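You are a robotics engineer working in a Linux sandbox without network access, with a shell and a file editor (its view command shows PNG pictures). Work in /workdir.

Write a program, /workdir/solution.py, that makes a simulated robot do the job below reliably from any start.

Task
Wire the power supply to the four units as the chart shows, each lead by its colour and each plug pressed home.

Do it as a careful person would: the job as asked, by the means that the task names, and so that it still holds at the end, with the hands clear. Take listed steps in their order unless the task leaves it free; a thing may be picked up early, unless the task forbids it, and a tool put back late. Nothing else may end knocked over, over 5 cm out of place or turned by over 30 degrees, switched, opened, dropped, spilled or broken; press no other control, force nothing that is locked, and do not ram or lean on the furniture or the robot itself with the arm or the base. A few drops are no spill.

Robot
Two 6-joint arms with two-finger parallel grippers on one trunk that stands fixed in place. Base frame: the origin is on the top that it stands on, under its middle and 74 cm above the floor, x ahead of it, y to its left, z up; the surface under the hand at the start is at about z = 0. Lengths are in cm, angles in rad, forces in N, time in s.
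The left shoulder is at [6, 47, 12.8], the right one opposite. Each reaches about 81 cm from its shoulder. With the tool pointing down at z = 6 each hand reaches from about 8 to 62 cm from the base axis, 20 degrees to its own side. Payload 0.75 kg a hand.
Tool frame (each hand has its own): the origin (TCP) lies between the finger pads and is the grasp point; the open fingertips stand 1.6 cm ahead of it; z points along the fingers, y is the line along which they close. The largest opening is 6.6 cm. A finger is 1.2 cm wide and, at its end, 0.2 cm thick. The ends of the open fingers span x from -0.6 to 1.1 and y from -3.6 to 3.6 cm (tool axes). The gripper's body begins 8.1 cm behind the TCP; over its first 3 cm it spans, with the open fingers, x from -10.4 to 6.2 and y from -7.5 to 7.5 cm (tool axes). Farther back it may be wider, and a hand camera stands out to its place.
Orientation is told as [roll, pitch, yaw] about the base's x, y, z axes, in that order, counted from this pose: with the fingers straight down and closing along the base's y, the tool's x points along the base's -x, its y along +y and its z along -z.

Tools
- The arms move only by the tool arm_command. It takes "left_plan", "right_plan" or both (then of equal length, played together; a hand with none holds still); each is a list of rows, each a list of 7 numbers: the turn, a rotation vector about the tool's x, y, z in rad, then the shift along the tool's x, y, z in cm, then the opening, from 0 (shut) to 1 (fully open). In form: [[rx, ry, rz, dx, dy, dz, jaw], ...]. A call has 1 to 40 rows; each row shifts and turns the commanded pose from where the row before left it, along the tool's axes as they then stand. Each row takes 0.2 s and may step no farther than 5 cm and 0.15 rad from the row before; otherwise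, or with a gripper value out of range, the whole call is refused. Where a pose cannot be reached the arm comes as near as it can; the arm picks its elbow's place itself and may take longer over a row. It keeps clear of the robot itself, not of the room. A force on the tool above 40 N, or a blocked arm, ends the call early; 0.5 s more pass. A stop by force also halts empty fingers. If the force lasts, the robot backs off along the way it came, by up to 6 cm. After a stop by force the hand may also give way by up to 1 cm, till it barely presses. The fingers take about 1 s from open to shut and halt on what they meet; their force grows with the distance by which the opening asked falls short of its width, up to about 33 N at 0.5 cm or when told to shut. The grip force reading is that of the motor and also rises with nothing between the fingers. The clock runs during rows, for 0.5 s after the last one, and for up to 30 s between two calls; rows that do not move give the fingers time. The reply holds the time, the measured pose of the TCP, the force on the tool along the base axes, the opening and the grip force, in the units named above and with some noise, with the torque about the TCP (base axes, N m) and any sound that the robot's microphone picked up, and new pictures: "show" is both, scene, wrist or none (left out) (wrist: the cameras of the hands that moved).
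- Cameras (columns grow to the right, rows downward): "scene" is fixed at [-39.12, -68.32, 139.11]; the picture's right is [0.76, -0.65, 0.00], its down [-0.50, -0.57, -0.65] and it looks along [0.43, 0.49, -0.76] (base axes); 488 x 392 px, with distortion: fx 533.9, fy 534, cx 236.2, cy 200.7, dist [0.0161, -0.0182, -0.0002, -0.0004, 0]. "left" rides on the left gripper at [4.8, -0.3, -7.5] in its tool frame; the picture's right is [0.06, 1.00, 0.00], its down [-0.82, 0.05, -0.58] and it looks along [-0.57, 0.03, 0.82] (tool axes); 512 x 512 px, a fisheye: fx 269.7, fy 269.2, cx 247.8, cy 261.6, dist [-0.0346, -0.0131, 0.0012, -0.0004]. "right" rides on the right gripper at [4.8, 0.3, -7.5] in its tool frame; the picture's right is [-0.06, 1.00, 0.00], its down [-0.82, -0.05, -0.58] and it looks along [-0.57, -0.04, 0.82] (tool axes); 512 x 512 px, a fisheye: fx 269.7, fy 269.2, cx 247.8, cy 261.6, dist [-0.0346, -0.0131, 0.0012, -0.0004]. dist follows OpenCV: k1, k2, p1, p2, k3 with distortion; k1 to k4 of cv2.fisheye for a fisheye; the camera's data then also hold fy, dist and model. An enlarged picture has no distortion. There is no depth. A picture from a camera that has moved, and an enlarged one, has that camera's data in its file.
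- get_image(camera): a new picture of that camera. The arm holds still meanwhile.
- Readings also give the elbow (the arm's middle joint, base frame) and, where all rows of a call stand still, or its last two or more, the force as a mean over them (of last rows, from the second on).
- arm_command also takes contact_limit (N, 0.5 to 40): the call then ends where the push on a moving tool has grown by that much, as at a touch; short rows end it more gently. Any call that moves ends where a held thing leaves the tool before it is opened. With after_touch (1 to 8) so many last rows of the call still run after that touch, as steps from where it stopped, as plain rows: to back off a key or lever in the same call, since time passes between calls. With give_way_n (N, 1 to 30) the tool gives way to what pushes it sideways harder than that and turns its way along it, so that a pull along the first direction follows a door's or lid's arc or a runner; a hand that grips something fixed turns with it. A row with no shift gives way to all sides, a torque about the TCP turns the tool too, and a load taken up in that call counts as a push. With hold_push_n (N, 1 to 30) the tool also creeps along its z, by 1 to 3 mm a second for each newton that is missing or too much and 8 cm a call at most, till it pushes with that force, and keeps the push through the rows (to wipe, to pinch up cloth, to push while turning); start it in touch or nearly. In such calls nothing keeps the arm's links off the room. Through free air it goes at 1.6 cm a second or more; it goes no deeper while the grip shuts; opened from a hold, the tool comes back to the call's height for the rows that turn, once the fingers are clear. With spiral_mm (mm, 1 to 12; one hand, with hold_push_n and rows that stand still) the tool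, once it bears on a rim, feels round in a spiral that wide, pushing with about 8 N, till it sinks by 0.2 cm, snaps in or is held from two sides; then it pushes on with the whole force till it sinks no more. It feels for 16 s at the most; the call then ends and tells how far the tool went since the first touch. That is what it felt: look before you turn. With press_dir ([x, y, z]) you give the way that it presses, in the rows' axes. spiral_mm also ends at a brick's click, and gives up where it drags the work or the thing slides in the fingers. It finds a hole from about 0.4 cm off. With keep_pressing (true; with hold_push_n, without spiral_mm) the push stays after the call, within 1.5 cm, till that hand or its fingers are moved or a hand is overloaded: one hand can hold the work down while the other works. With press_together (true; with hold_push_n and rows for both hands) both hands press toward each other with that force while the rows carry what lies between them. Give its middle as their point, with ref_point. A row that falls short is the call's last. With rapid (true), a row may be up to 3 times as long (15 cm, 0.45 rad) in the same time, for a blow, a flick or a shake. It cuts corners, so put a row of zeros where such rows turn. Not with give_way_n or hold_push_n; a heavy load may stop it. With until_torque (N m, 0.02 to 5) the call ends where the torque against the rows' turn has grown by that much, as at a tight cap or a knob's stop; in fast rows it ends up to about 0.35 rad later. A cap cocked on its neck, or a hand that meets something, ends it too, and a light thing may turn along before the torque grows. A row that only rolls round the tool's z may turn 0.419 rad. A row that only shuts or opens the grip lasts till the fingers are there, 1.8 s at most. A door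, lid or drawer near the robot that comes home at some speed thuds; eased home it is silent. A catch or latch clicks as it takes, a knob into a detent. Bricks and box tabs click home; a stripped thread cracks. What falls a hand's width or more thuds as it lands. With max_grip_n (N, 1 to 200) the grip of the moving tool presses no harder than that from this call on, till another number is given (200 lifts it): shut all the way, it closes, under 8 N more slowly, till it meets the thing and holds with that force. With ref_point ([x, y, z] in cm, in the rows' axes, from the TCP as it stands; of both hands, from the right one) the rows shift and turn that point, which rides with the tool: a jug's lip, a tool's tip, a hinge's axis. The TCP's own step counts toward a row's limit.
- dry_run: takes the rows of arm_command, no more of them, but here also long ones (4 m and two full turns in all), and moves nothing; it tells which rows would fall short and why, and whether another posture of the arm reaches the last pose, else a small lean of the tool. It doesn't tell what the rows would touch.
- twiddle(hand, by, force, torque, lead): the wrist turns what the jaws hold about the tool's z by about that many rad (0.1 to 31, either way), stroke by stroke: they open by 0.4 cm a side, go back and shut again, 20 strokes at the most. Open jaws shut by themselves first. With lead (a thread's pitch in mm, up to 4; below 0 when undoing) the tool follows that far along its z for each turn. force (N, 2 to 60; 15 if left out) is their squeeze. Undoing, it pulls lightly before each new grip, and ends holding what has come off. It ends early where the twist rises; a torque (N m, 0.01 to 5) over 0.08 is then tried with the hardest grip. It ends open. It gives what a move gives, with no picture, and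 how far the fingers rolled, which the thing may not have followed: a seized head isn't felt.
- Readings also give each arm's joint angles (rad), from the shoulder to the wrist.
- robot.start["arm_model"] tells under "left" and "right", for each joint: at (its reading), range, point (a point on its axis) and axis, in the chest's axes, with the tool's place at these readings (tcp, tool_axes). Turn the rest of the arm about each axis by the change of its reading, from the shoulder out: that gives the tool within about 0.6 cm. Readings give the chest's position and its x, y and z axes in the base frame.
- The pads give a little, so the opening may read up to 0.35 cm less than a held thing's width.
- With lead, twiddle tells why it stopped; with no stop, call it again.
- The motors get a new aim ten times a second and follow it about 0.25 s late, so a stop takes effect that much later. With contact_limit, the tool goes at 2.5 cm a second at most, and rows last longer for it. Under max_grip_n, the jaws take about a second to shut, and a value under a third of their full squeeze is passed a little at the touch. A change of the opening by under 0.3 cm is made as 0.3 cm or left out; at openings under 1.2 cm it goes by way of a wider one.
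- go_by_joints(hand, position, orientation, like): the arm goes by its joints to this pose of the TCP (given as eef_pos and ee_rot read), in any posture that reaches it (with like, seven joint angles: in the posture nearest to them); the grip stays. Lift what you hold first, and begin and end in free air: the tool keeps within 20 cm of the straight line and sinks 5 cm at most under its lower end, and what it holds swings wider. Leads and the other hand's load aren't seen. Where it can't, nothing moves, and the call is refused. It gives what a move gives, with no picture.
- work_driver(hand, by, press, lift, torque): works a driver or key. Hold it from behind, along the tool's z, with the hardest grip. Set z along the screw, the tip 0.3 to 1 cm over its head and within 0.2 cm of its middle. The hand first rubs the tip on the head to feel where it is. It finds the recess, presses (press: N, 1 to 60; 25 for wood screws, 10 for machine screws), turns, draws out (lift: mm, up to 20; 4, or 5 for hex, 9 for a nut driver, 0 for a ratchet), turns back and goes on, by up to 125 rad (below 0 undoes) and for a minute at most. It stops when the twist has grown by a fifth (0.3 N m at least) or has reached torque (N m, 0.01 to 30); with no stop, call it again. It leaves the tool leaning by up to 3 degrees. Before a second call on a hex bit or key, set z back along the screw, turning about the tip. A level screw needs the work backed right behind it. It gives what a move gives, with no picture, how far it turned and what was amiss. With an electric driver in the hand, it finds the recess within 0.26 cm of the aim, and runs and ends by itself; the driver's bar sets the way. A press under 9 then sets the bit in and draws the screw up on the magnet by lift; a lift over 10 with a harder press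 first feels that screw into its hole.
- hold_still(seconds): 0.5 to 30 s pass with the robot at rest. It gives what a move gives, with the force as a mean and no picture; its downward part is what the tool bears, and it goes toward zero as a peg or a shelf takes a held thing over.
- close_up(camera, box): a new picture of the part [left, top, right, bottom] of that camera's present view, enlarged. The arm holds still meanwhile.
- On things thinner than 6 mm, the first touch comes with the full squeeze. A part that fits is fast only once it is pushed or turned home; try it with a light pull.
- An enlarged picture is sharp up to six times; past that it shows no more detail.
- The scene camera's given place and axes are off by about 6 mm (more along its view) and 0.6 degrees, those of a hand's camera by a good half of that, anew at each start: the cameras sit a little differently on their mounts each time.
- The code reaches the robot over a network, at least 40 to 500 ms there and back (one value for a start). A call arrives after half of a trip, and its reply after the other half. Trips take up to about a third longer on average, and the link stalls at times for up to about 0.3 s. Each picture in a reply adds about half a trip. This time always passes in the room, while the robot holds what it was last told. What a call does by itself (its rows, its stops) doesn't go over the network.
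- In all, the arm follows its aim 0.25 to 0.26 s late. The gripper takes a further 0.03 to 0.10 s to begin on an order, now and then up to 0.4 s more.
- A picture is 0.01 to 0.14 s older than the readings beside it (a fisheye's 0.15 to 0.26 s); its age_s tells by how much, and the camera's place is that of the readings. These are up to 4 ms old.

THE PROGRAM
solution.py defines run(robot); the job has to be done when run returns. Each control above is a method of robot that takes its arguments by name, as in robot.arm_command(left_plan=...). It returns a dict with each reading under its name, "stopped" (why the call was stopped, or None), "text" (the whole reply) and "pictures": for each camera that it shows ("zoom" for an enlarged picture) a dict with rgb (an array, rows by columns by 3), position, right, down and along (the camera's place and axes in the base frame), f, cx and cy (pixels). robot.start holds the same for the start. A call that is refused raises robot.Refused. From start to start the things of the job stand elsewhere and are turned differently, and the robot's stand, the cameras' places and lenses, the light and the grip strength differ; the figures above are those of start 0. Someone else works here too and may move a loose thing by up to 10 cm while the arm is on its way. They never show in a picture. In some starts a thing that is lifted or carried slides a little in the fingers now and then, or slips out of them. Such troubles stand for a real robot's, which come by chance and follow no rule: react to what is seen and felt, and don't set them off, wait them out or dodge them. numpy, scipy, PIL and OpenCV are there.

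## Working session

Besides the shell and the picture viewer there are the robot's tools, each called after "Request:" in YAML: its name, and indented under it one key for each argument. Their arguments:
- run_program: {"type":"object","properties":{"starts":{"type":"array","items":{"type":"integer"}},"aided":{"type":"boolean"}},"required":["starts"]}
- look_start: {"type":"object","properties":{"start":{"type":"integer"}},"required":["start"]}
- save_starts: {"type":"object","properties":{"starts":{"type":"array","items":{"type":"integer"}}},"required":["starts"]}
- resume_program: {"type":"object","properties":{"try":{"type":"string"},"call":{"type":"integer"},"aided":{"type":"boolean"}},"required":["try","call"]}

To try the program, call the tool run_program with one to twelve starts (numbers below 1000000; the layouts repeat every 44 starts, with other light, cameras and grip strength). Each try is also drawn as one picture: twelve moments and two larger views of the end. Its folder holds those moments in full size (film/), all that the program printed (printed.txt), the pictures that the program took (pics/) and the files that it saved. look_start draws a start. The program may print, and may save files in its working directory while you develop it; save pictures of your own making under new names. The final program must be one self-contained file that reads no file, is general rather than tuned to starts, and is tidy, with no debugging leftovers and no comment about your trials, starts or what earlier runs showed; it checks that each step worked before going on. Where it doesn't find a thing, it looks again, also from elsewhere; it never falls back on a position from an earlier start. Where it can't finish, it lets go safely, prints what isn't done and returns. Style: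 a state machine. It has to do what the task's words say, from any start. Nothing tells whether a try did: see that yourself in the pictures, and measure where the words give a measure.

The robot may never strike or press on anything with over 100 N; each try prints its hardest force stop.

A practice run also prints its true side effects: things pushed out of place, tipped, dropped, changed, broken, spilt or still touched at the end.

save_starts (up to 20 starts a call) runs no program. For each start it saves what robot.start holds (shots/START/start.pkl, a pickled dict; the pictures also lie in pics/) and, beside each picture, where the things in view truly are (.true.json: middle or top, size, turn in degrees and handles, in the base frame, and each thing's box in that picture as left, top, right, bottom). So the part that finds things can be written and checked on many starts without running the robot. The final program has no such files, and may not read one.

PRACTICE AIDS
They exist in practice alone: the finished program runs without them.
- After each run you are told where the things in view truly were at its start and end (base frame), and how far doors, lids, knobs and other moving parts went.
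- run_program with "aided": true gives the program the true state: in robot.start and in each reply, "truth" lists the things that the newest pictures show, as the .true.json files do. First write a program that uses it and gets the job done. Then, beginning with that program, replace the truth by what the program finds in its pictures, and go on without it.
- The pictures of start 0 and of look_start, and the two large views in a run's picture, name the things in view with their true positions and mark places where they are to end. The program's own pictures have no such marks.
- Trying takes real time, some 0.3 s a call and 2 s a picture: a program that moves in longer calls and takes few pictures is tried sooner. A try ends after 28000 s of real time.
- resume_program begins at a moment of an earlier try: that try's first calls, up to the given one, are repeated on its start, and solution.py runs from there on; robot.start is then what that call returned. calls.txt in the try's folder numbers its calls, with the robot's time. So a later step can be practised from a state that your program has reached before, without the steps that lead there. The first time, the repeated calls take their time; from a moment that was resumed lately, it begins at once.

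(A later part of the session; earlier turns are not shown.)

```bash
cd /workdir && cat dev/hook.py dev/trace.py dev/load.py dev/pics.py dev/t_stiff.py; ls runs runs/016*; cat runs/016*/say.txt | head -150
```

```text
import pickle, time as _time
np.set_printoptions(precision=2, suppress=True, linewidth=170)
LOG = []
def say(*a):
    with open('say.txt', 'a') as f: print(f'[{len(LOG)}]', *a, file=f)
class Logged:
    def __init__(s, robot):
        s._r = robot; s.start = robot.start; s.Refused = robot.Refused; s.truth = robot.start.get('truth', []); s.first = s._pack(robot.start)
    def _pack(s, rep):
        rep = dict(rep)
        rep['pictures'] = {c: dict(p, rgb=cv2.imencode('.png', p['rgb'])[1]) for c, p in rep.get('pictures', {}).items()}
        return rep
    def __getattr__(s, name):
        def call(**kw):
            rep = getattr(s._r, name)(**kw)
            if rep.get('truth'): s.truth = rep['truth']
            LOG.append((name, kw, s._pack(rep)))
            return rep
        return call
    def save(s): pickle.dump((s.first, LOG), open('log.pkl', 'wb'))
    def things(s, name): return [t for t in s.truth if t['name'] == name]
def extra(rep): return [l for l in rep['text'].split('\n') if not l.startswith(('left_', 'right_', 'chest', 't:', 'left joints', 'right joints'))]


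# dev tracing
STOP = dict(seated=99, state=None, calls=10**9)
class Halt(BaseException): pass
def _wrap(cls, name, after=None, before=None):
    f = getattr(cls, name)
    def g(self, *a, **k):
        if before: before(self, *a, **k)
        r = f(self, *a, **k)
        if after: after(self, r, *a, **k)
        return r
    setattr(cls, name, g)
def P(pl): return f'{pl.centre} ax{pl.axis} s{pl.score:.2f}'
def tr(job, colour=None):
    c = colour or job.colour
    return 'TRUE ' + ' '.join(f"{t['centre']} y{t['yaw']:.0f} t{t['tilt']}" for t in job.cell.robot.things(f'{c} plug')) if job.cell.robot.truth else ''
def snapshot(job, name):
    robot = job.cell.robot; reply = job.cell.reply
    job.cell.robot = None; job.cell.reply = {k: v for k, v in reply.items() if k != 'pictures'}
    keep = dict(calls=len(LOG) + OFFSET[0], state=name, x=job.calibration.x.copy(), cov=job.calibration.cov.copy(), wiring=job.wiring, colour=job.colour,
                chart=None if job.room.chart is None else (job.room.chart.R, job.room.chart.p), seated=dict(job.room.seated),
                loose={c: [(p.centre, p.axis, p.score) for p in v] for c, v in job.room.loose.items()}, hints=copy.deepcopy(job.hints), side=job.arm and job.arm.side,
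                aims={s: (a.aim.R, a.aim.p, a.aim_is_sure, a.jaw) for s, a in job.cell.arms.items()})
    job.cell.robot, job.cell.reply = robot, reply
    SNAPS.append(keep)
SNAPS = []; OFFSET = [0]; T0 = _time.time()
def _state(name):
    def before(job):
        say(f"== {name} {job.colour} t={job.cell.reply['t']:.0f} wall={_time.time()-T0:.0f}")
        if name == 'choose_lead': snapshot(job, name)
        if name == STOP['state'] or name == 'choose_lead' and len(job.room.seated) >= STOP['seated'] or len(LOG) > STOP['calls']: raise Halt
    f = getattr(Job, name)
    def g(job):
        before(job)
        try: return f(job)
        except Exception as e:
            say('!! SETBACK', name, e, extra(job.cell.reply)); raise
    setattr(Job, name, g)
for _s in State: _state(_s.name.lower())
_wrap(Job, 'calibrate', lambda j, r: say('cal', np.degrees(j.calibration.x[:6]), j.calibration.x[6:9], np.degrees(j.calibration.x[12:18]), j.calibration.x[18:21], j.calibration.x[24:], [round(j.calibration.doubt(s), 2) for s in SIDES]))
_wrap(Job, 'read_chart', lambda j, r: say('chart', j.room.chart.p, j.wiring))
_wrap(Cell, 'look', lambda c, v, arm: say('look', arm.side, 'marks', v.marks, 'tool', arm.tool().p, 'resid', (arm.reckoning(v)(c.room.socket(5)) - c.room.socket(5))))
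_wrap(Job, '_note_plugs', lambda j, r, views: [say('  note', c, [P(p) for p in j.room.loose[c]], len(r[c]), tr(j, c)) for c in HUES if j.room.loose[c] or c == j.colour])
_wrap(Job, 'make_plan', lambda j, r: say('plan', j.plan.side, round(np.degrees(j.plan.grasp.angle)), f'cost {j.plan.cost:.1f}', j.plan.plug.centre, j.plan.spot.centre if j.plan.socket is None else SOCKET_NAMES[j.plan.socket]))
_wrap(Job, '_sight_loose', lambda j, r, *a, **k: say('  loose', P(r[0]), 'inhand', j.arm.tool().local(r[0].centre), 'F', j.arm.push(), tr(j)))
_wrap(Job, 'pick', lambda j, r: say('  picked', j.arm.opening(), P(j.arm.held)))
_wrap(Job, '_sight_held', lambda j, r, v: say('  held', P(j.arm.held), f'change {r:.2f}', 'world', P(j.arm.plug()), tr(j)))
_wrap(Job, '_inspect', lambda j, r, n, v: say('  inspect', SOCKET_NAMES[n], P(r[0]), f'depth {r[1]:.2f}', tr(j, j.room.seated[n])))
_wrap(Job, 'carry', lambda j, r: say('  landing', j.hints[j.colour]))
CUR = {}
_wrap(Job, '_press', lambda j, r, s: (say(f'  pressed {r:.2f}'), CUR.clear()), lambda j, s: CUR.update(socket=s))
_wrap(Arm, 'nudge', lambda a, r, sh, *x, **k: CUR and say('    nudge', np.array(sh, float), 'tip', a.plug().tip - CUR['socket'], 'F', np.array(a.cell.reply[a.side + '_contact_force']), a.opening()))
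_wrap(Arm, 'feel', lambda a, r, *x: say('    feel', extra(a.cell.reply), a.plug().tip))
_wrap(Arm, 'relax', lambda a, r: say('    relax', extra(a.cell.reply), a.tool().p, np.array(a.cell.reply[a.side + '_contact_force'])))
_wrap(Arm, 'grip', lambda a, r, o: say('    grip', o, a.opening(), a.tool().p))

def restore(robot, folder, calls):
    first, _ = pickle.load(open(f'/workdir/runs/{folder}/log.pkl', 'rb'))
    snap = [s for s in pickle.load(open(f'/workdir/runs/{folder}/snaps.pkl', 'rb')) if s['calls'] == calls][0]
    first['pictures'] = {c: dict(p, rgb=cv2.imdecode(p['rgb'], 1)) for c, p in first['pictures'].items()}
    robot.first = robot._pack(first); robot.start = first; job = Job(robot); OFFSET[0] = calls
    job.cell.reply = robot.hold_still(seconds=.5)
    job.calibration.x, job.calibration.cov, job.wiring, job.hints = snap['x'], snap['cov'], snap['wiring'], snap['hints']
    job.room.chart = Pose(*snap['chart']); job.room.seated.update(snap['seated'])
    for c, v in snap['loose'].items(): job.room.loose[c] = [Plug(*p) for p in v]
    for s, (R, p, sure, jaw) in snap['aims'].items():
        a = job.cell.arms[s]; a.aim, a.aim_is_sure, a.jaw = Pose(R, p), sure, jaw
    job.arm = job.cell.arms[snap['side']]; job.base_found = job.surveyed = True; job.calibrated = set(SIDES)
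    job.find_base = lambda: State.CHOOSE_LEAD
    return job
RESUME = None
def run(robot):
    robot = Logged(robot)
    try: (restore(robot, *RESUME) if RESUME else Job(robot)).run()
    except Halt: pass
    except Exception:
        import traceback; say(traceback.format_exc()); raise
    finally:
        robot.save(); pickle.dump(SNAPS, open('snaps.pkl', 'wb')); say('snaps', [(s['calls'], len(s['seated'])) for s in SNAPS], f'wall {_time.time()-T0:.0f}')
import glob,pickle,sys,json,time
sys.path.insert(0,'/workdir')
exec(compile(''.join(open(f).read() for f in sorted(glob.glob('/workdir/src/*.py'))),'/workdir/tmp/all.py','exec'))
open('/workdir/tmp/all.py','w').write(''.join(open(f).read() for f in sorted(glob.glob('/workdir/src/*.py'))))
from mont import mont
np.set_printoptions(precision=2,suppress=True,linewidth=170)
def read_pose(r,h): return Pose(Rotation.from_euler('xyz',r[h+'_ee_rot']).as_matrix()@FINGERS_DOWN,r[h+'_eef_pos'])
def truth(rep,name): return [t for t in rep.get('truth',[]) if t['name']==name]
def base_pose(t): return Pose(turn(UP*rad(t['yaw'])),[*t['centre'][:2],0])
def load_run(f):
    d=pickle.load(open(f'/workdir/runs/{f}/log.pkl','rb'))
    def unpack(r):
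        r=dict(r); r['pictures']={c:dict(p,rgb=cv2.imdecode(p['rgb'],1) if p['rgb'].ndim<3 else p['rgb']) for c,p in r.get('pictures',{}).items()}; return r
    if isinstance(d,tuple): return unpack(d[0]),[(n,kw,unpack(r)) for n,kw,r in d[1]]
    return unpack(d[0][1]),[(t,{},unpack(r)) for t,r in d[1:]]
class Fake:
    def __init__(s,start): s.start=start
def draw_plug(view,plug,im=None,colour=None):
    im=view.rgb[...,::-1].copy() if im is None else im
    if colour: im[np.abs(view.colour_depth(colour))<.5]=(255,0,255)
    pts,tr=plug_outline(plug.centre[None],plug.axis[None],view.pose.p)
    for p,t,s in zip(view.pixels(pts[0]),tr[0],view.shows(pts[0])): cv2.circle(im,tuple(np.round(p*16).astype(int).tolist()),20,(0,255,0) if t and s else (0,0,255),-1,cv2.LINE_AA,4)
    for a in (PIN_TIP,RELIEF_END): cv2.circle(im,tuple(np.round(view.pixels(plug.at(a))*16).astype(int).tolist()),30,(255,255,0),-1,cv2.LINE_AA,4)
    return im
def replay_views(f,cell,side='left',learn=True):
    """views of a logged run: list of (index, view, truth, tool)"""
    first,log=load_run(f); out=[]; a=cell.arms[side]; last=None
    for i,(n,kw,r) in enumerate(log):
        if side+'_eef_pos' in r: cell.reply=r
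        for c,p in r['pictures'].items():
            if c==side:
                v=cell._hand_view(a,p); v.marks=cell._sight_base(a,v); last=v
            elif c=='zoom' and kw.get('camera')==side:
                v=View(p,cell.calibration.mount(side),a.opening(),last.light); v.pose=last.pose; v.marks=last.marks
            else: continue
            out.append((i+1,v,r.get('truth',[]),a.tool()))
    return out
# python dev/pics.py run cols size idx...   -> tmp/m.png of the pictures of these calls (1-based)
exec(open('/workdir/dev/load.py').read())
d=pickle.load(open(f'/workdir/runs/{sys.argv[1]}/log.pkl','rb'))[1]; ims=[]
for i in map(int,sys.argv[4:]):
    for c,p in d[i-1][2]['pictures'].items():
        im=cv2.imdecode(p['rgb'],1)[...,::-1].copy(); im=cv2.resize(im,(int(sys.argv[3]),)*2,interpolation=cv2.INTER_AREA)
        cv2.putText(im,f'{i} {c}',(4,16),0,.55,(255,255,255),2); ims.append(im)
cols=int(sys.argv[2])
while len(ims)%cols: ims.append(0*ims[0])
cv2.imwrite('/workdir/tmp/m.png',np.vstack([np.hstack(ims[i:i+cols]) for i in range(0,len(ims),cols)]))
exec(open('/workdir/dev/load.py').read())
def aims_of(f,upto=10**9):
    first,log=load_run(f); cell=Cell(Fake(first)); aim={s:read_pose(first,s) for s in SIDES}; out=[]
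    for i,(n,kw,r) in enumerate(log[:upto]):
        for s in SIDES:
            if s+'_plan' in kw:
                if 'hold_push_n' in kw or r['stopped']: aim[s]=None
                if aim[s] is None: continue
                for row in kw[s+'_plan']: aim[s]=aim[s]@Pose(turn(row[:3]),row[3:6])
                K=cell.calibration.kinematics[s]; rd=read_pose(r,s)
                qa=K.solve(aim[s].R,aim[s].p)[0]; q=K.solve(rd.R,rd.p)[0]; _,pts,ax=K.forward(q)
                F=np.array(r[s+'_contact_force']); M=np.array(r[s+'_moment'])
                tau=np.cross(ax,rd.p-pts)@F/100+ax@M
                out.append((i+1,s,qa-q,tau,q,F))
            if n=='go_by_joints' and kw['hand']==s: aim[s]=Pose(Rotation.from_euler('xyz',kw['orientation']).as_matrix()@FINGERS_DOWN,kw['position'])
    return out
if __name__=='__main__':
  for f in sys.argv[1:]:
    out=aims_of(f)
    for s in SIDES:
        o=[x for x in out if x[1]==s]
        if len(o)<8: continue
        dq=np.array([x[2] for x in o]); tau=np.array([x[3] for x in o]); print(f,s,len(o))
        for j in range(6):
            A=np.c_[-tau[:,j],np.ones(len(o))]; c=np.linalg.lstsq(A,dq[:,j],rcond=None)[0]
            print(f'  j{j} compliance {1000*c[0]:.1f} mrad/Nm  offs {1000*c[1]:.1f} resid {1000*np.std(dq[:,j]-A@c):.1f}  dq range {1000*dq[:,j].min():.0f} {1000*dq[:,j].max():.0f} tau range {tau[:,j].min():.2f} {tau[:,j].max():.2f}')
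    for x in out:
        if 52<x[0]<66 or 98<x[0]<111 or 135<x[0]<151: print(x[0],(1000*x[2]).round(),x[3],(1000*(x[4]-prev)).round() if x[0] not in(53,99,136) else x[4],x[5])
        prev=x[4]
runs:
002_start1
003_start0
004_start15
005_start15
006_start15
007_start10
007_start12
007_start15
008_start1
008_start11
008_start15
008_start2
009_start15
010_start15
011_start15
012_start15
013_start15
014_start15
015_start15
016_start15

runs/016_start15:
calls.txt
film
film.png
log.pkl
pics
printed.txt
say.txt
snaps.pkl
solution.py
[0] == find_base None t=0 wall=0
[0] == calibrate None t=0 wall=2
[3] look right marks 20 tool [30.75 -3.24 13.44] resid [0.01 0.   0.01]
[5] look right marks 26 tool [25.87  2.78 14.94] resid [-0.03  0.05  0.02]
[7] look right marks 25 tool [33.96 -2.44 15.23] resid [ 0.02  0.   -0.  ]
[9] look right marks 19 tool [28.63  3.54 16.38] resid [-0.04  0.01  0.02]
[12] look left marks 18 tool [29.65 16.77 16.65] resid [-0.03  0.    0.14]
[14] look left marks 27 tool [39.74 18.29 14.75] resid [-0.01  0.02 -0.01]
[16] look left marks 19 tool [32.9  12.06 16.9 ] resid [-0.06 -0.04 -0.  ]
[16] cal [ 0.74  0.86 -0.94 -1.33 -0.97 -0.32] [-0.5   0.07  1.19] [ 1.36  0.45 -0.53 -4.45 -0.5   4.7 ] [-0.19  0.19  0.23] [35.11 10.34 -1.66] [np.float64(0.11), np.float64(0.12)]
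[16] == read_chart None t=49 wall=78
[18] look left marks 12 tool [36.26  8.41 27.52] resid [ 0.  0. -0.]
[20] look left marks 9 tool [40.98  6.77 25.35] resid [0.04 0.   0.01]
[20] chart [59.65 -0.05  0.  ] {'red': [0, 6], 'blue': [1, 4], 'yellow': [2, 7], 'green': [3, 5]}
[20] == survey None t=58 wall=91
[23] look right marks 23 tool [ 25.6  -25.98  20.34] resid [ 0.09 -0.05  0.04]
[25] look right marks 13 tool [ 22.8  -11.24  23.57] resid [-0.03  0.    0.01]
[25]   note red ['[ 29.4  -11.95   0.64] ax[-0.8   0.6  -0.02] s0.98', '[31.95 -8.61  0.61] ax[-0.79  0.61 -0.02] s0.98'] 2 TRUE [31.6, -8.4, 0.7] y53 t90 [29.0, -11.8, 0.7] y53 t90
[25]   note green ['[ 18.95 -17.05   0.62] ax[-1.    0.01  0.  ] s0.98', '[ 18.95 -12.85   0.65] ax[-1.    0.    0.01] s0.97'] 2 TRUE [18.6, -12.8, 0.7] y90 t90 [18.6, -16.9, 0.7] y90 t90
[28] look left marks 6 tool [24.9  39.9  24.29] resid [-0.02  0.13 -0.02]
[30] look left marks 24 tool [29.57 25.07 21.52] resid [-0.  0. -0.]
[30]   note red ['[31.44 -7.11  1.67] ax[ 0.03 -0.72 -0.69] s0.87', '[ 29.4  -11.95   0.64] ax[-0.8   0.6  -0.02] s0.98'] 1 TRUE [31.6, -8.4, 0.7] y53 t90 [29.0, -11.8, 0.7] y53 t90
[30]   note blue ['[39.52 39.7   0.68] ax[-0.94 -0.33  0.07] s0.90', '[38.14 43.64  0.67] ax[-0.93 -0.34  0.12] s0.89'] 2 TRUE [37.4, 43.8, 0.7] y110 t90 [38.8, 39.9, 0.7] y110 t90
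[30]   note yellow ['[33.46 32.52  0.7 ] ax[-0.99  0.15  0.01] s0.96', '[32.83 28.39  0.71] ax[-0.99  0.16  0.02] s0.95'] 2 TRUE [32.9, 32.7, 0.7] y81 t90 [32.2, 28.6, 0.7] y81 t90
[30]   note green ['[ 18.95 -17.05   0.62] ax[-1.    0.01  0.  ] s0.98', '[ 18.95 -12.85   0.65] ax[-1.    0.    0.01] s0.97'] 0 TRUE [18.6, -12.8, 0.7] y90 t90 [18.6, -16.9, 0.7] y90 t90
[30] == choose_lead None t=84 wall=128
[30] == find_plugs yellow t=84 wall=128
[32] look left marks 18 tool [33.55 22.25 13.75] resid [-0.  0. -0.]
[34] look left marks 28 tool [33.56 32.92 14.87] resid [ 0.02  0.07 -0.01]
[34]   note red ['[31.44 -7.11  1.67] ax[ 0.03 -0.72 -0.69] s0.87', '[ 29.4  -11.95   0.64] ax[-0.8   0.6  -0.02] s0.98'] 0 TRUE [31.6, -8.4, 0.7] y53 t90 [29.0, -11.8, 0.7] y53 t90
[34]   note blue ['[39.55 39.72  0.53] ax[-0.94 -0.34  0.05] s0.97', '[38.13 43.68  0.51] ax[-0.93 -0.36  0.05] s0.95'] 2 TRUE [37.4, 43.8, 0.7] y110 t90 [38.8, 39.9, 0.7] y110 t90
[34]   note yellow ['[32.79 28.4   0.52] ax[-0.99  0.16  0.  ] s0.97', '[33.49 32.54  0.5 ] ax[-0.99  0.15  0.01] s0.96'] 2 TRUE [32.9, 32.7, 0.7] y81 t90 [32.2, 28.6, 0.7] y81 t90
[34]   note green ['[ 18.95 -17.05   0.62] ax[-1.    0.01  0.  ] s0.98', '[ 18.95 -12.85   0.65] ax[-1.    0.    0.01] s0.97'] 0 TRUE [18.6, -12.8, 0.7] y90 t90 [18.6, -16.9, 0.7] y90 t90
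[34] == make_plan yellow t=92 wall=141
[34] plan left 52 cost 4.5 [33.49 32.54  0.5 ] HEATER
[34] == pick yellow t=92 wall=142
[36]   loose [33.56 32.65  0.68] ax[-0.98  0.16  0.11] s0.97 inhand [0.15 0.23 8.18] F 0.1 TRUE [32.9, 32.7, 0.7] y81 t90 [32.2, 28.6, 0.7] y81 t90
[38]   loose [33.58 32.59  0.77] ax[-0.99  0.16  0.04] s0.97 inhand [ 0.29 -0.26  4.44] F 3.6 TRUE [32.9, 32.7, 0.7] y81 t90 [32.2, 28.6, 0.7] y81 t90
[43]   loose [33.53 32.61  0.63] ax[-0.99  0.16  0.05] s0.97 inhand [0.13 0.07 1.36] F -4.4 TRUE [32.9, 32.7, 0.7] y81 t90 [32.2, 28.6, 0.7] y81 t90
[44]     grip 0.0 1.14 [34.47 32.39  1.59]
[45]   picked 1.14 [0.13 0.07 1.36] ax[ 0.79 -0.    0.61] s0.97
[45] == carry yellow t=110 wall=171
[48]   landing [array([15.42, -3.19,  0.  ])]
[48] == insert yellow t=121 wall=207
[49] look left marks 4 tool [30.7   1.83 14.83] resid [ 0.01 -0.06  0.06]
[51] look left marks 6 tool [30.61  1.75 10.5 ] resid [-0.04  0.01  0.08]
[52]   held [0.13 0.02 1.31] ax[ 0.8 -0.   0.6] s0.93 change 0.08 world [30.28  0.85  9.6 ] ax[-0.    0.01 -1.  ] s0.93 TRUE [29.8, 0.8, 9.5] y-19 t2 [19.6, -9.6, 1.1] y117 t69
[53]     nudge [ 0.01  0.03 -1.12] tip [-0.11  0.03  1.42] F [ 1.4 -0.8  3.7] 1.14
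[54]     nudge [ 0.09 -0.02 -0.62] tip [-0.09 -0.01  0.64] F [-1.2  1.2  2.7] 1.14
[55]     nudge [ 0.06  0.   -0.26] tip [0.09 0.03 0.46] F [ 1.4 -0.6  3.5] 1.14
[56]     nudge [-0.07 -0.02 -0.19] tip [0.14 0.01 0.31] F [ 1.6 -0.9  4.2] 1.14
[57]     nudge [-0.11 -0.01 -0.08] tip [0.14 0.06 0.15] F [ 2.6 -1.2  3.6] 1.14
[58]     nudge [-0.1  -0.05  0.  ] tip [0.11 0.05 0.09] F [ 2.8 -0.8  2.7] 1.14
[59]     nudge [-0.07 -0.03 -0.4 ] tip [ 0.02 -0.   -0.11] F [-1.1  3.9  4.9] 1.14
[60]     nudge [-0.01  0.   -0.4 ] tip [-0.01 -0.05 -0.24] F [0.6 3.  9.1] 1.14
[61]     nudge [ 0.01  0.03 -0.4 ] tip [-0.06 -0.2  -0.34] F [-0.7  3.3 11.3] 1.14
[62]     nudge [ 0.03  0.12 -0.4 ] tip [-0.07 -0.25 -0.37] F [-2.1  4.8 13.2] 1.17
[63]     nudge [ 0.04  0.15 -0.4 ] tip [-0.11 -0.3  -0.35] F [ 0.9  1.4 15.7] 1.17
[64]     nudge [ 0.07  0.18 -0.4 ] tip [-0.12 -0.34 -0.36] F [ 0.1  2.4 18.2] 1.17
[64]   pressed 0.36
[64] == release yellow t=138 wall=258
[65]     relax [] [30.52  1.56  7.5 ] [ 1.  -0.3  2.3]
[66]     grip 2.6 2.55 [30.58  1.65  7.38]
[68] look left marks 8 tool [31.78  4.43 10.85] resid [-0.03 -0.02 -0.01]
[69]   inspect HEATER [30.38  0.89  6.75] ax[-0.01 -0.03 -1.  ] s0.97 depth 0.15 TRUE [29.8, 0.6, 6.6] y-12 t8 [19.8, -9.6, 0.7] y97 t90
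[69] == choose_lead yellow t=143 wall=268
[69] == find_plugs yellow t=143 wall=268
[71] look left marks 0 tool [21.79  0.27 12.58] resid [-0.  0. -0.]
[73] look left marks 7 tool [15.84  4.04 12.02] resid [-0.07 -0.02  0.1 ]
[73]   note red ['[ 29.29 -11.53   1.25] ax[-0.78  0.62  0.07] s0.95'] 1 TRUE [31.6, -8.4, 0.7] y53 t90 [29.0, -11.8, 0.7] y53 t90
[73]   note blue ['[39.55 39.72  0.53] ax[-0.94 -0.34  0.05] s0.97', '[38.13 43.68  0.51] ax[-0.93 -0.36  0.05] s0.95'] 0 TRUE [37.4, 43.8, 0.7] y110 t90 [38.8, 39.9, 0.7] y110 t90
[73]   note yellow ['[30.11  0.56  6.61] ax[ 0.16  0.08 -0.98] s0.96', '[20.11 -9.79  0.66] ax[-0.99 -0.06  0.1 ] s0.94'] 2 TRUE [29.7, 0.6, 6.6] y-12 t10 [19.8, -9.6, 0.7] y97 t90
[73]   note green ['[ 18.94 -13.43   0.34] ax[-0.91 -0.35 -0.23] s0.90', '[ 18.97 -17.8    0.32] ax[-0.79 -0.54 -0.29] s0.81'] 2 TRUE [18.6, -12.8, 0.7] y90 t90 [18.6, -16.9, 0.7] y90 t90
[75] look left marks 11 tool [25.18  2.99 16.1 ] resid [ 0. -0. -0.]
[77] look left marks 17 tool [19.06 -0.58 16.  ] resid [-0.08 -0.05  0.01]
[77]   note red ['[ 29.41 -11.91   0.76] ax[-0.79  0.61  0.07] s0.93', '[31.89 -8.46  0.5 ] ax[-0.71  0.54  0.45] s0.71'] 2 TRUE [31.6, -8.4, 0.7] y53 t90 [29.0, -11.8, 0.7] y53 t90
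[77]   note blue ['[39.55 39.72  0.53] ax[-0.94 -0.34  0.05] s0.97', '[38.13 43.68  0.51] ax[-0.93 -0.36  0.05] s0.95'] 0 TRUE [37.4, 43.8, 0.7] y110 t90 [38.8, 39.9, 0.7] y110 t90
[77]   note yellow ['[20.17 -9.42  1.03] ax[-0.99 -0.11  0.03] s0.98', '[30.18  0.48  6.68] ax[ 0.08  0.15 -0.99] s0.95'] 2 TRUE [29.7, 0.6, 6.6] y-12 t10 [19.8, -9.6, 0.7] y97 t90
[77]   note green ['[ 18.94 -12.62   0.93] ax[-0.98 -0.15 -0.16] s0.93', '[ 18.97 -16.76   0.95] ax[-1.    0.    0.01] s0.89'] 2 TRUE [18.6, -12.8, 0.7] y90 t90 [18.6, -16.9, 0.7] y90 t90
[77] == make_plan yellow t=160 wall=295
[77] plan left 52 cost 4.4 [30.18  0.48  6.68] HEATER
[77] == pick yellow t=160 wall=296
[79]   loose [30.27  0.7   6.72] ax[ 0.1   0.19 -0.98] s0.89 inhand [-0.02  0.06  7.98] F -1.0 TRUE [29.7, 0.6, 6.6] y-12 t10 [19.8, -9.6, 0.7] y97 t90
[81]   loose [30.23  0.7   6.75] ax[ 0.11  0.18 -0.98] s0.89 inhand [ 0.09 -0.06  4.36] F 3.2 TRUE [29.7, 0.6, 6.6] y-12 t10 [19.8, -9.6, 0.7] y97 t90
[86]   loose [30.16  0.53  6.63] ax[ 0.07  0.12 -0.99] s0.96 inhand [-0.28  0.17  1.22] F 1.5 TRUE [29.7, 0.6, 6.6] y-12 t10 [19.8, -9.6, 0.7] y97 t90
[89]   loose [30.12  0.52  6.6 ] ax[ 0.11  0.19 -0.97] s0.94 inhand [0.49 0.   1.17] F 4.7 TRUE [29.7, 0.6, 6.6] y-12 t10 [19.8, -9.6, 0.7] y97 t90
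[90]     grip 0.0 1.14 [30.32  0.89  7.78]
[91]   picked 1.14 [0.49 0.   1.17] ax[ 0.83 -0.01  0.56] s0.94
[91] == carry yellow t=182 wall=331
[94]   landing [array([15.41, -3.18,  0.  ])]
[94] == insert yellow t=190 wall=353
[95] look left marks 4 tool [30.6   1.58 14.85] resid [-0.01 -0.   -0.01]
[97] look left marks 0 tool [30.72  1.3  10.74] resid [0. 0. 0.]
[98]   held [0.5  0.03 1.13] ax[0.83 0.01 0.56] s0.96 change 0.07 world [30.41  0.71  9.7 ] ax[ 0.02 -0.02 -1.  ] s0.96 TRUE [30.0, 0.7, 9.7] y-13 t3 [19.1, -4.3, 1.0] y95 t72
[99]     nudge [-0.03  0.09 -1.28] tip [-0.02 -0.08  1.57] F [ 0.5 -1.1  3. ] 1.14
[100]     nudge [ 0.01  0.06 -0.73] tip [0.07 0.02 0.87] F [ 1.4 -0.5  3.3] 1.14
[101]     nudge [-0.06 -0.01 -0.43] tip [ 0.08 -0.02  0.47] F [ 0.7 -1.1  4.5] 1.14
[102]     nudge [-0.06  0.01 -0.2 ] tip [ 0.08 -0.02  0.22] F [ 2.1 -0.3  3.9] 1.14
[103]     nudge [-0.06  0.01 -0.01] tip [ 0.08 -0.02  0.22] F [ 0.5 -1.2  3.6] 1.14
[104]     nudge [-0.06  0.01 -0.05] tip [0.05 0.03 0.11] F [1.6 0.  4. ] 1.14
[105]     nudge [-0.03 -0.02 -0.4 ] tip [ 0.03  0.08 -0.08] F [ 1.2 -0.3  6.2] 1.14
[106]     nudge [-0.02 -0.05 -0.4 ] tip [ 0.03  0.07 -0.23] F [-1.1  2.9  8.6] 1.14
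[107]     nudge [-0.02 -0.04 -0.4 ] tip [ 0.04  0.11 -0.38] F [-3.1  7.5 13.8] 1.14
[108]     nudge [-0.03 -0.06 -0.4 ] tip [ 0.    0.08 -0.45] F [-2.3  9.8 16. ] 1.14
[109]     nudge [-0.   -0.05 -0.4 ] tip [-0.01  0.02 -0.47] F [-4.3 11.1 19.2] 1.17
[109]   pressed 0.47
[109] == release yellow t=207 wall=402
[110]     relax [] [30.76  1.49  7.45] [0.2 1.5 2.8]
[111]     grip 2.6 2.55 [30.79  1.6   7.26]
[113] look left marks 9 tool [32.38  4.37 10.26] resid [-0. -0. -0.]
[114]   inspect HEATER [30.59  1.12  6.48] ax[-0.09 -0.11 -0.99] s0.97 depth 0.39 TRUE [30.0, 0.9, 6.4] y-11 t2 [19.3, -4.4, 0.7] y70 t90
[114] == choose_lead yellow t=212 wall=415
[114] == find_plugs yellow t=212 wall=415
[116] look left marks 0 tool [21.87  0.38 12.56] resid [-0. -0. -0.]
[118] look left marks 7 tool [15.88  3.95 11.91] resid [-0.05 -0.02  0.06]
[118]   note red ['[ 29.35 -11.6    1.09] ax[-0.79  0.61  0.05] s0.95', '[31.31 -7.6   1.71] ax[ 0.37 -0.66 -0.66] s0.89'] 2 TRUE [31.6, -8.4, 0.7] y53 t90 [29.0, -11.8, 0.7] y53 t90
[118]   note blue ['[39.55 39.72  0.53] ax[-0.94 -0.34  0.05] s0.97', '[38.13 43.68  0.51] ax[-0.93 -0.36  0.05] s0.95'] 0 TRUE [37.4, 43.8, 0.7] y110 t90 [38.8, 39.9, 0.7] y110 t90
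[118]   note yellow ['[15.93 -2.12  0.76] ax[-0.93  0.36  0.03] s0.97'] 1 TRUE [29.8, 0.8, 6.4] y-12 t5 [15.6, -2.1, 0.7] y70 t90
[118]   note green ['[ 18.94 -13.19   0.51] ax[-0.92 -0.33 -0.23] s0.92', '[ 18.97 -17.88   0.31] ax[-0.8  -0.54 -0.28] s0.85'] 2 TRUE [18.6, -12.8, 0.7] y90 t90 [18.6, -16.9, 0.7] y90 t90
[118] == make_plan yellow t=220 wall=433
[118] plan right 58 cost 3.9 [15.93 -2.12  0.76] C
[118] == pick yellow t=220 wall=433
[121]   loose [16.   -2.41  1.21] ax[-0.94  0.35 -0.03] s0.97 inhand [0.21 0.01 8.13] F 1.4 TRUE [29.8, 0.8, 6.4] y-12 t5 [15.6, -2.1, 0.7] y70 t90
[123]   loose [15.89 -2.19  0.94] ax[-0.93  0.36 -0.05] s0.97 inhand [ 0.08 -0.47  4.55] F 4.8 TRUE [29.8, 0.8, 6.4] y-12 t5 [15.6, -2.1, 0.7] y70 t90
[128]   loose [15.84 -2.07  0.61] ax[-0.93  0.36 -0.02] s0.96 inhand [0.17 0.08 1.72] F 4.3 TRUE [29.8, 0.8, 6.4] y-12 t5 [15.6, -2.1, 0.7] y70 t90
[129]     grip 0.0 1.14 [16.59 -2.8   1.9 ]
[130]   picked 1.14 [0.17 0.08 1.72] ax[0.86 0.   0.51] s0.96
[130] == carry yellow t=242 wall=461
[131]   landing [array([15.93, -2.12,  0.76])]
[131] == insert yellow t=247 wall=481
[132] look right marks 16 tool [40.53  5.36 14.96] resid [-0.07 -0.01 -0.04]
[134] look right marks 16 tool [40.71  5.38 11.14] resid [-0.03  0.03  0.05]
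[135]   held [0.18 0.02 1.66] ax[0.86 0.01 0.51] s0.86 change 0.06 world [40.22  6.64 10.16] ax[-0.    0.02 -1.  ] s0.86 TRUE [30.1, 0.9, 6.5] y-10 t4 [39.8, 6.7, 10.2] y-112 t0
[136]     nudge [-0.01 -0.01 -1.62] tip [ 0.31 -0.06  1.56] F [1.7 1.3 4.9] 1.14
[137]     nudge [-0.23  0.05 -0.72] tip [ 0.05 -0.07  0.83] F [3.  1.4 4.7] 1.14
[138]     nudge [-0.03  0.05 -0.4 ] tip [-0.07  0.03  0.52] F [3.3 1.3 4. ] 1.14
[139]     nudge [ 0.05 -0.02 -0.24] tip [-0.08  0.04  0.2 ] F [-1.9 -1.4  3.8] 1.14
[140]     nudge [ 0.06 -0.03  0.  ] tip [-0.12 -0.    0.06] F [-6.3 -5.2  3.3] 1.14
[141]     nudge [0.09 0.   0.07] tip [-0.12 -0.01 -0.07] F [-12.8 -10.6   2.2] 1.14
[142]     nudge [ 0.07  0.   -0.4 ] tip [-0.09  0.01 -0.15] F [-12.   -9.2   4.9] 1.14
[143]     nudge [ 0.05 -0.01 -0.4 ] tip [-0.05  0.03 -0.29] F [-10.4 -10.1   6. ] 1.14
[144]     nudge [ 0.03 -0.02 -0.4 ] tip [-0.09  0.11 -0.38] F [-11.9 -11.6   8.8] 1.14
[145]     nudge [ 0.06 -0.07 -0.4 ] tip [-0.17  0.2  -0.48] F [-16.7 -15.4   9.5] 1.12
[146]     nudge [ 0.1  -0.12 -0.4 ] tip [-0.19  0.25 -0.48] F [-12.7 -12.   12.9] 1.12
[147]     nudge [ 0.11 -0.15 -0.4 ] tip [-0.23  0.35 -0.51] F [-16.2 -16.9  14.2] 1.12
[148]     nudge [ 0.14 -0.21 -0.4 ] tip [-0.23  0.38 -0.51] F [-5.6 -6.4 15.9] 1.14
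[149]     nudge [ 0.14 -0.23 -0.4 ] tip [-0.23  0.4  -0.52] F [-3.4 -5.2 17.6] 1.14
[149]   pressed 0.52
[149] == release yellow t=268 wall=559
[150]     relax [] [40.56  5.65  7.36] [-11.6 -11.6   1.7]
```

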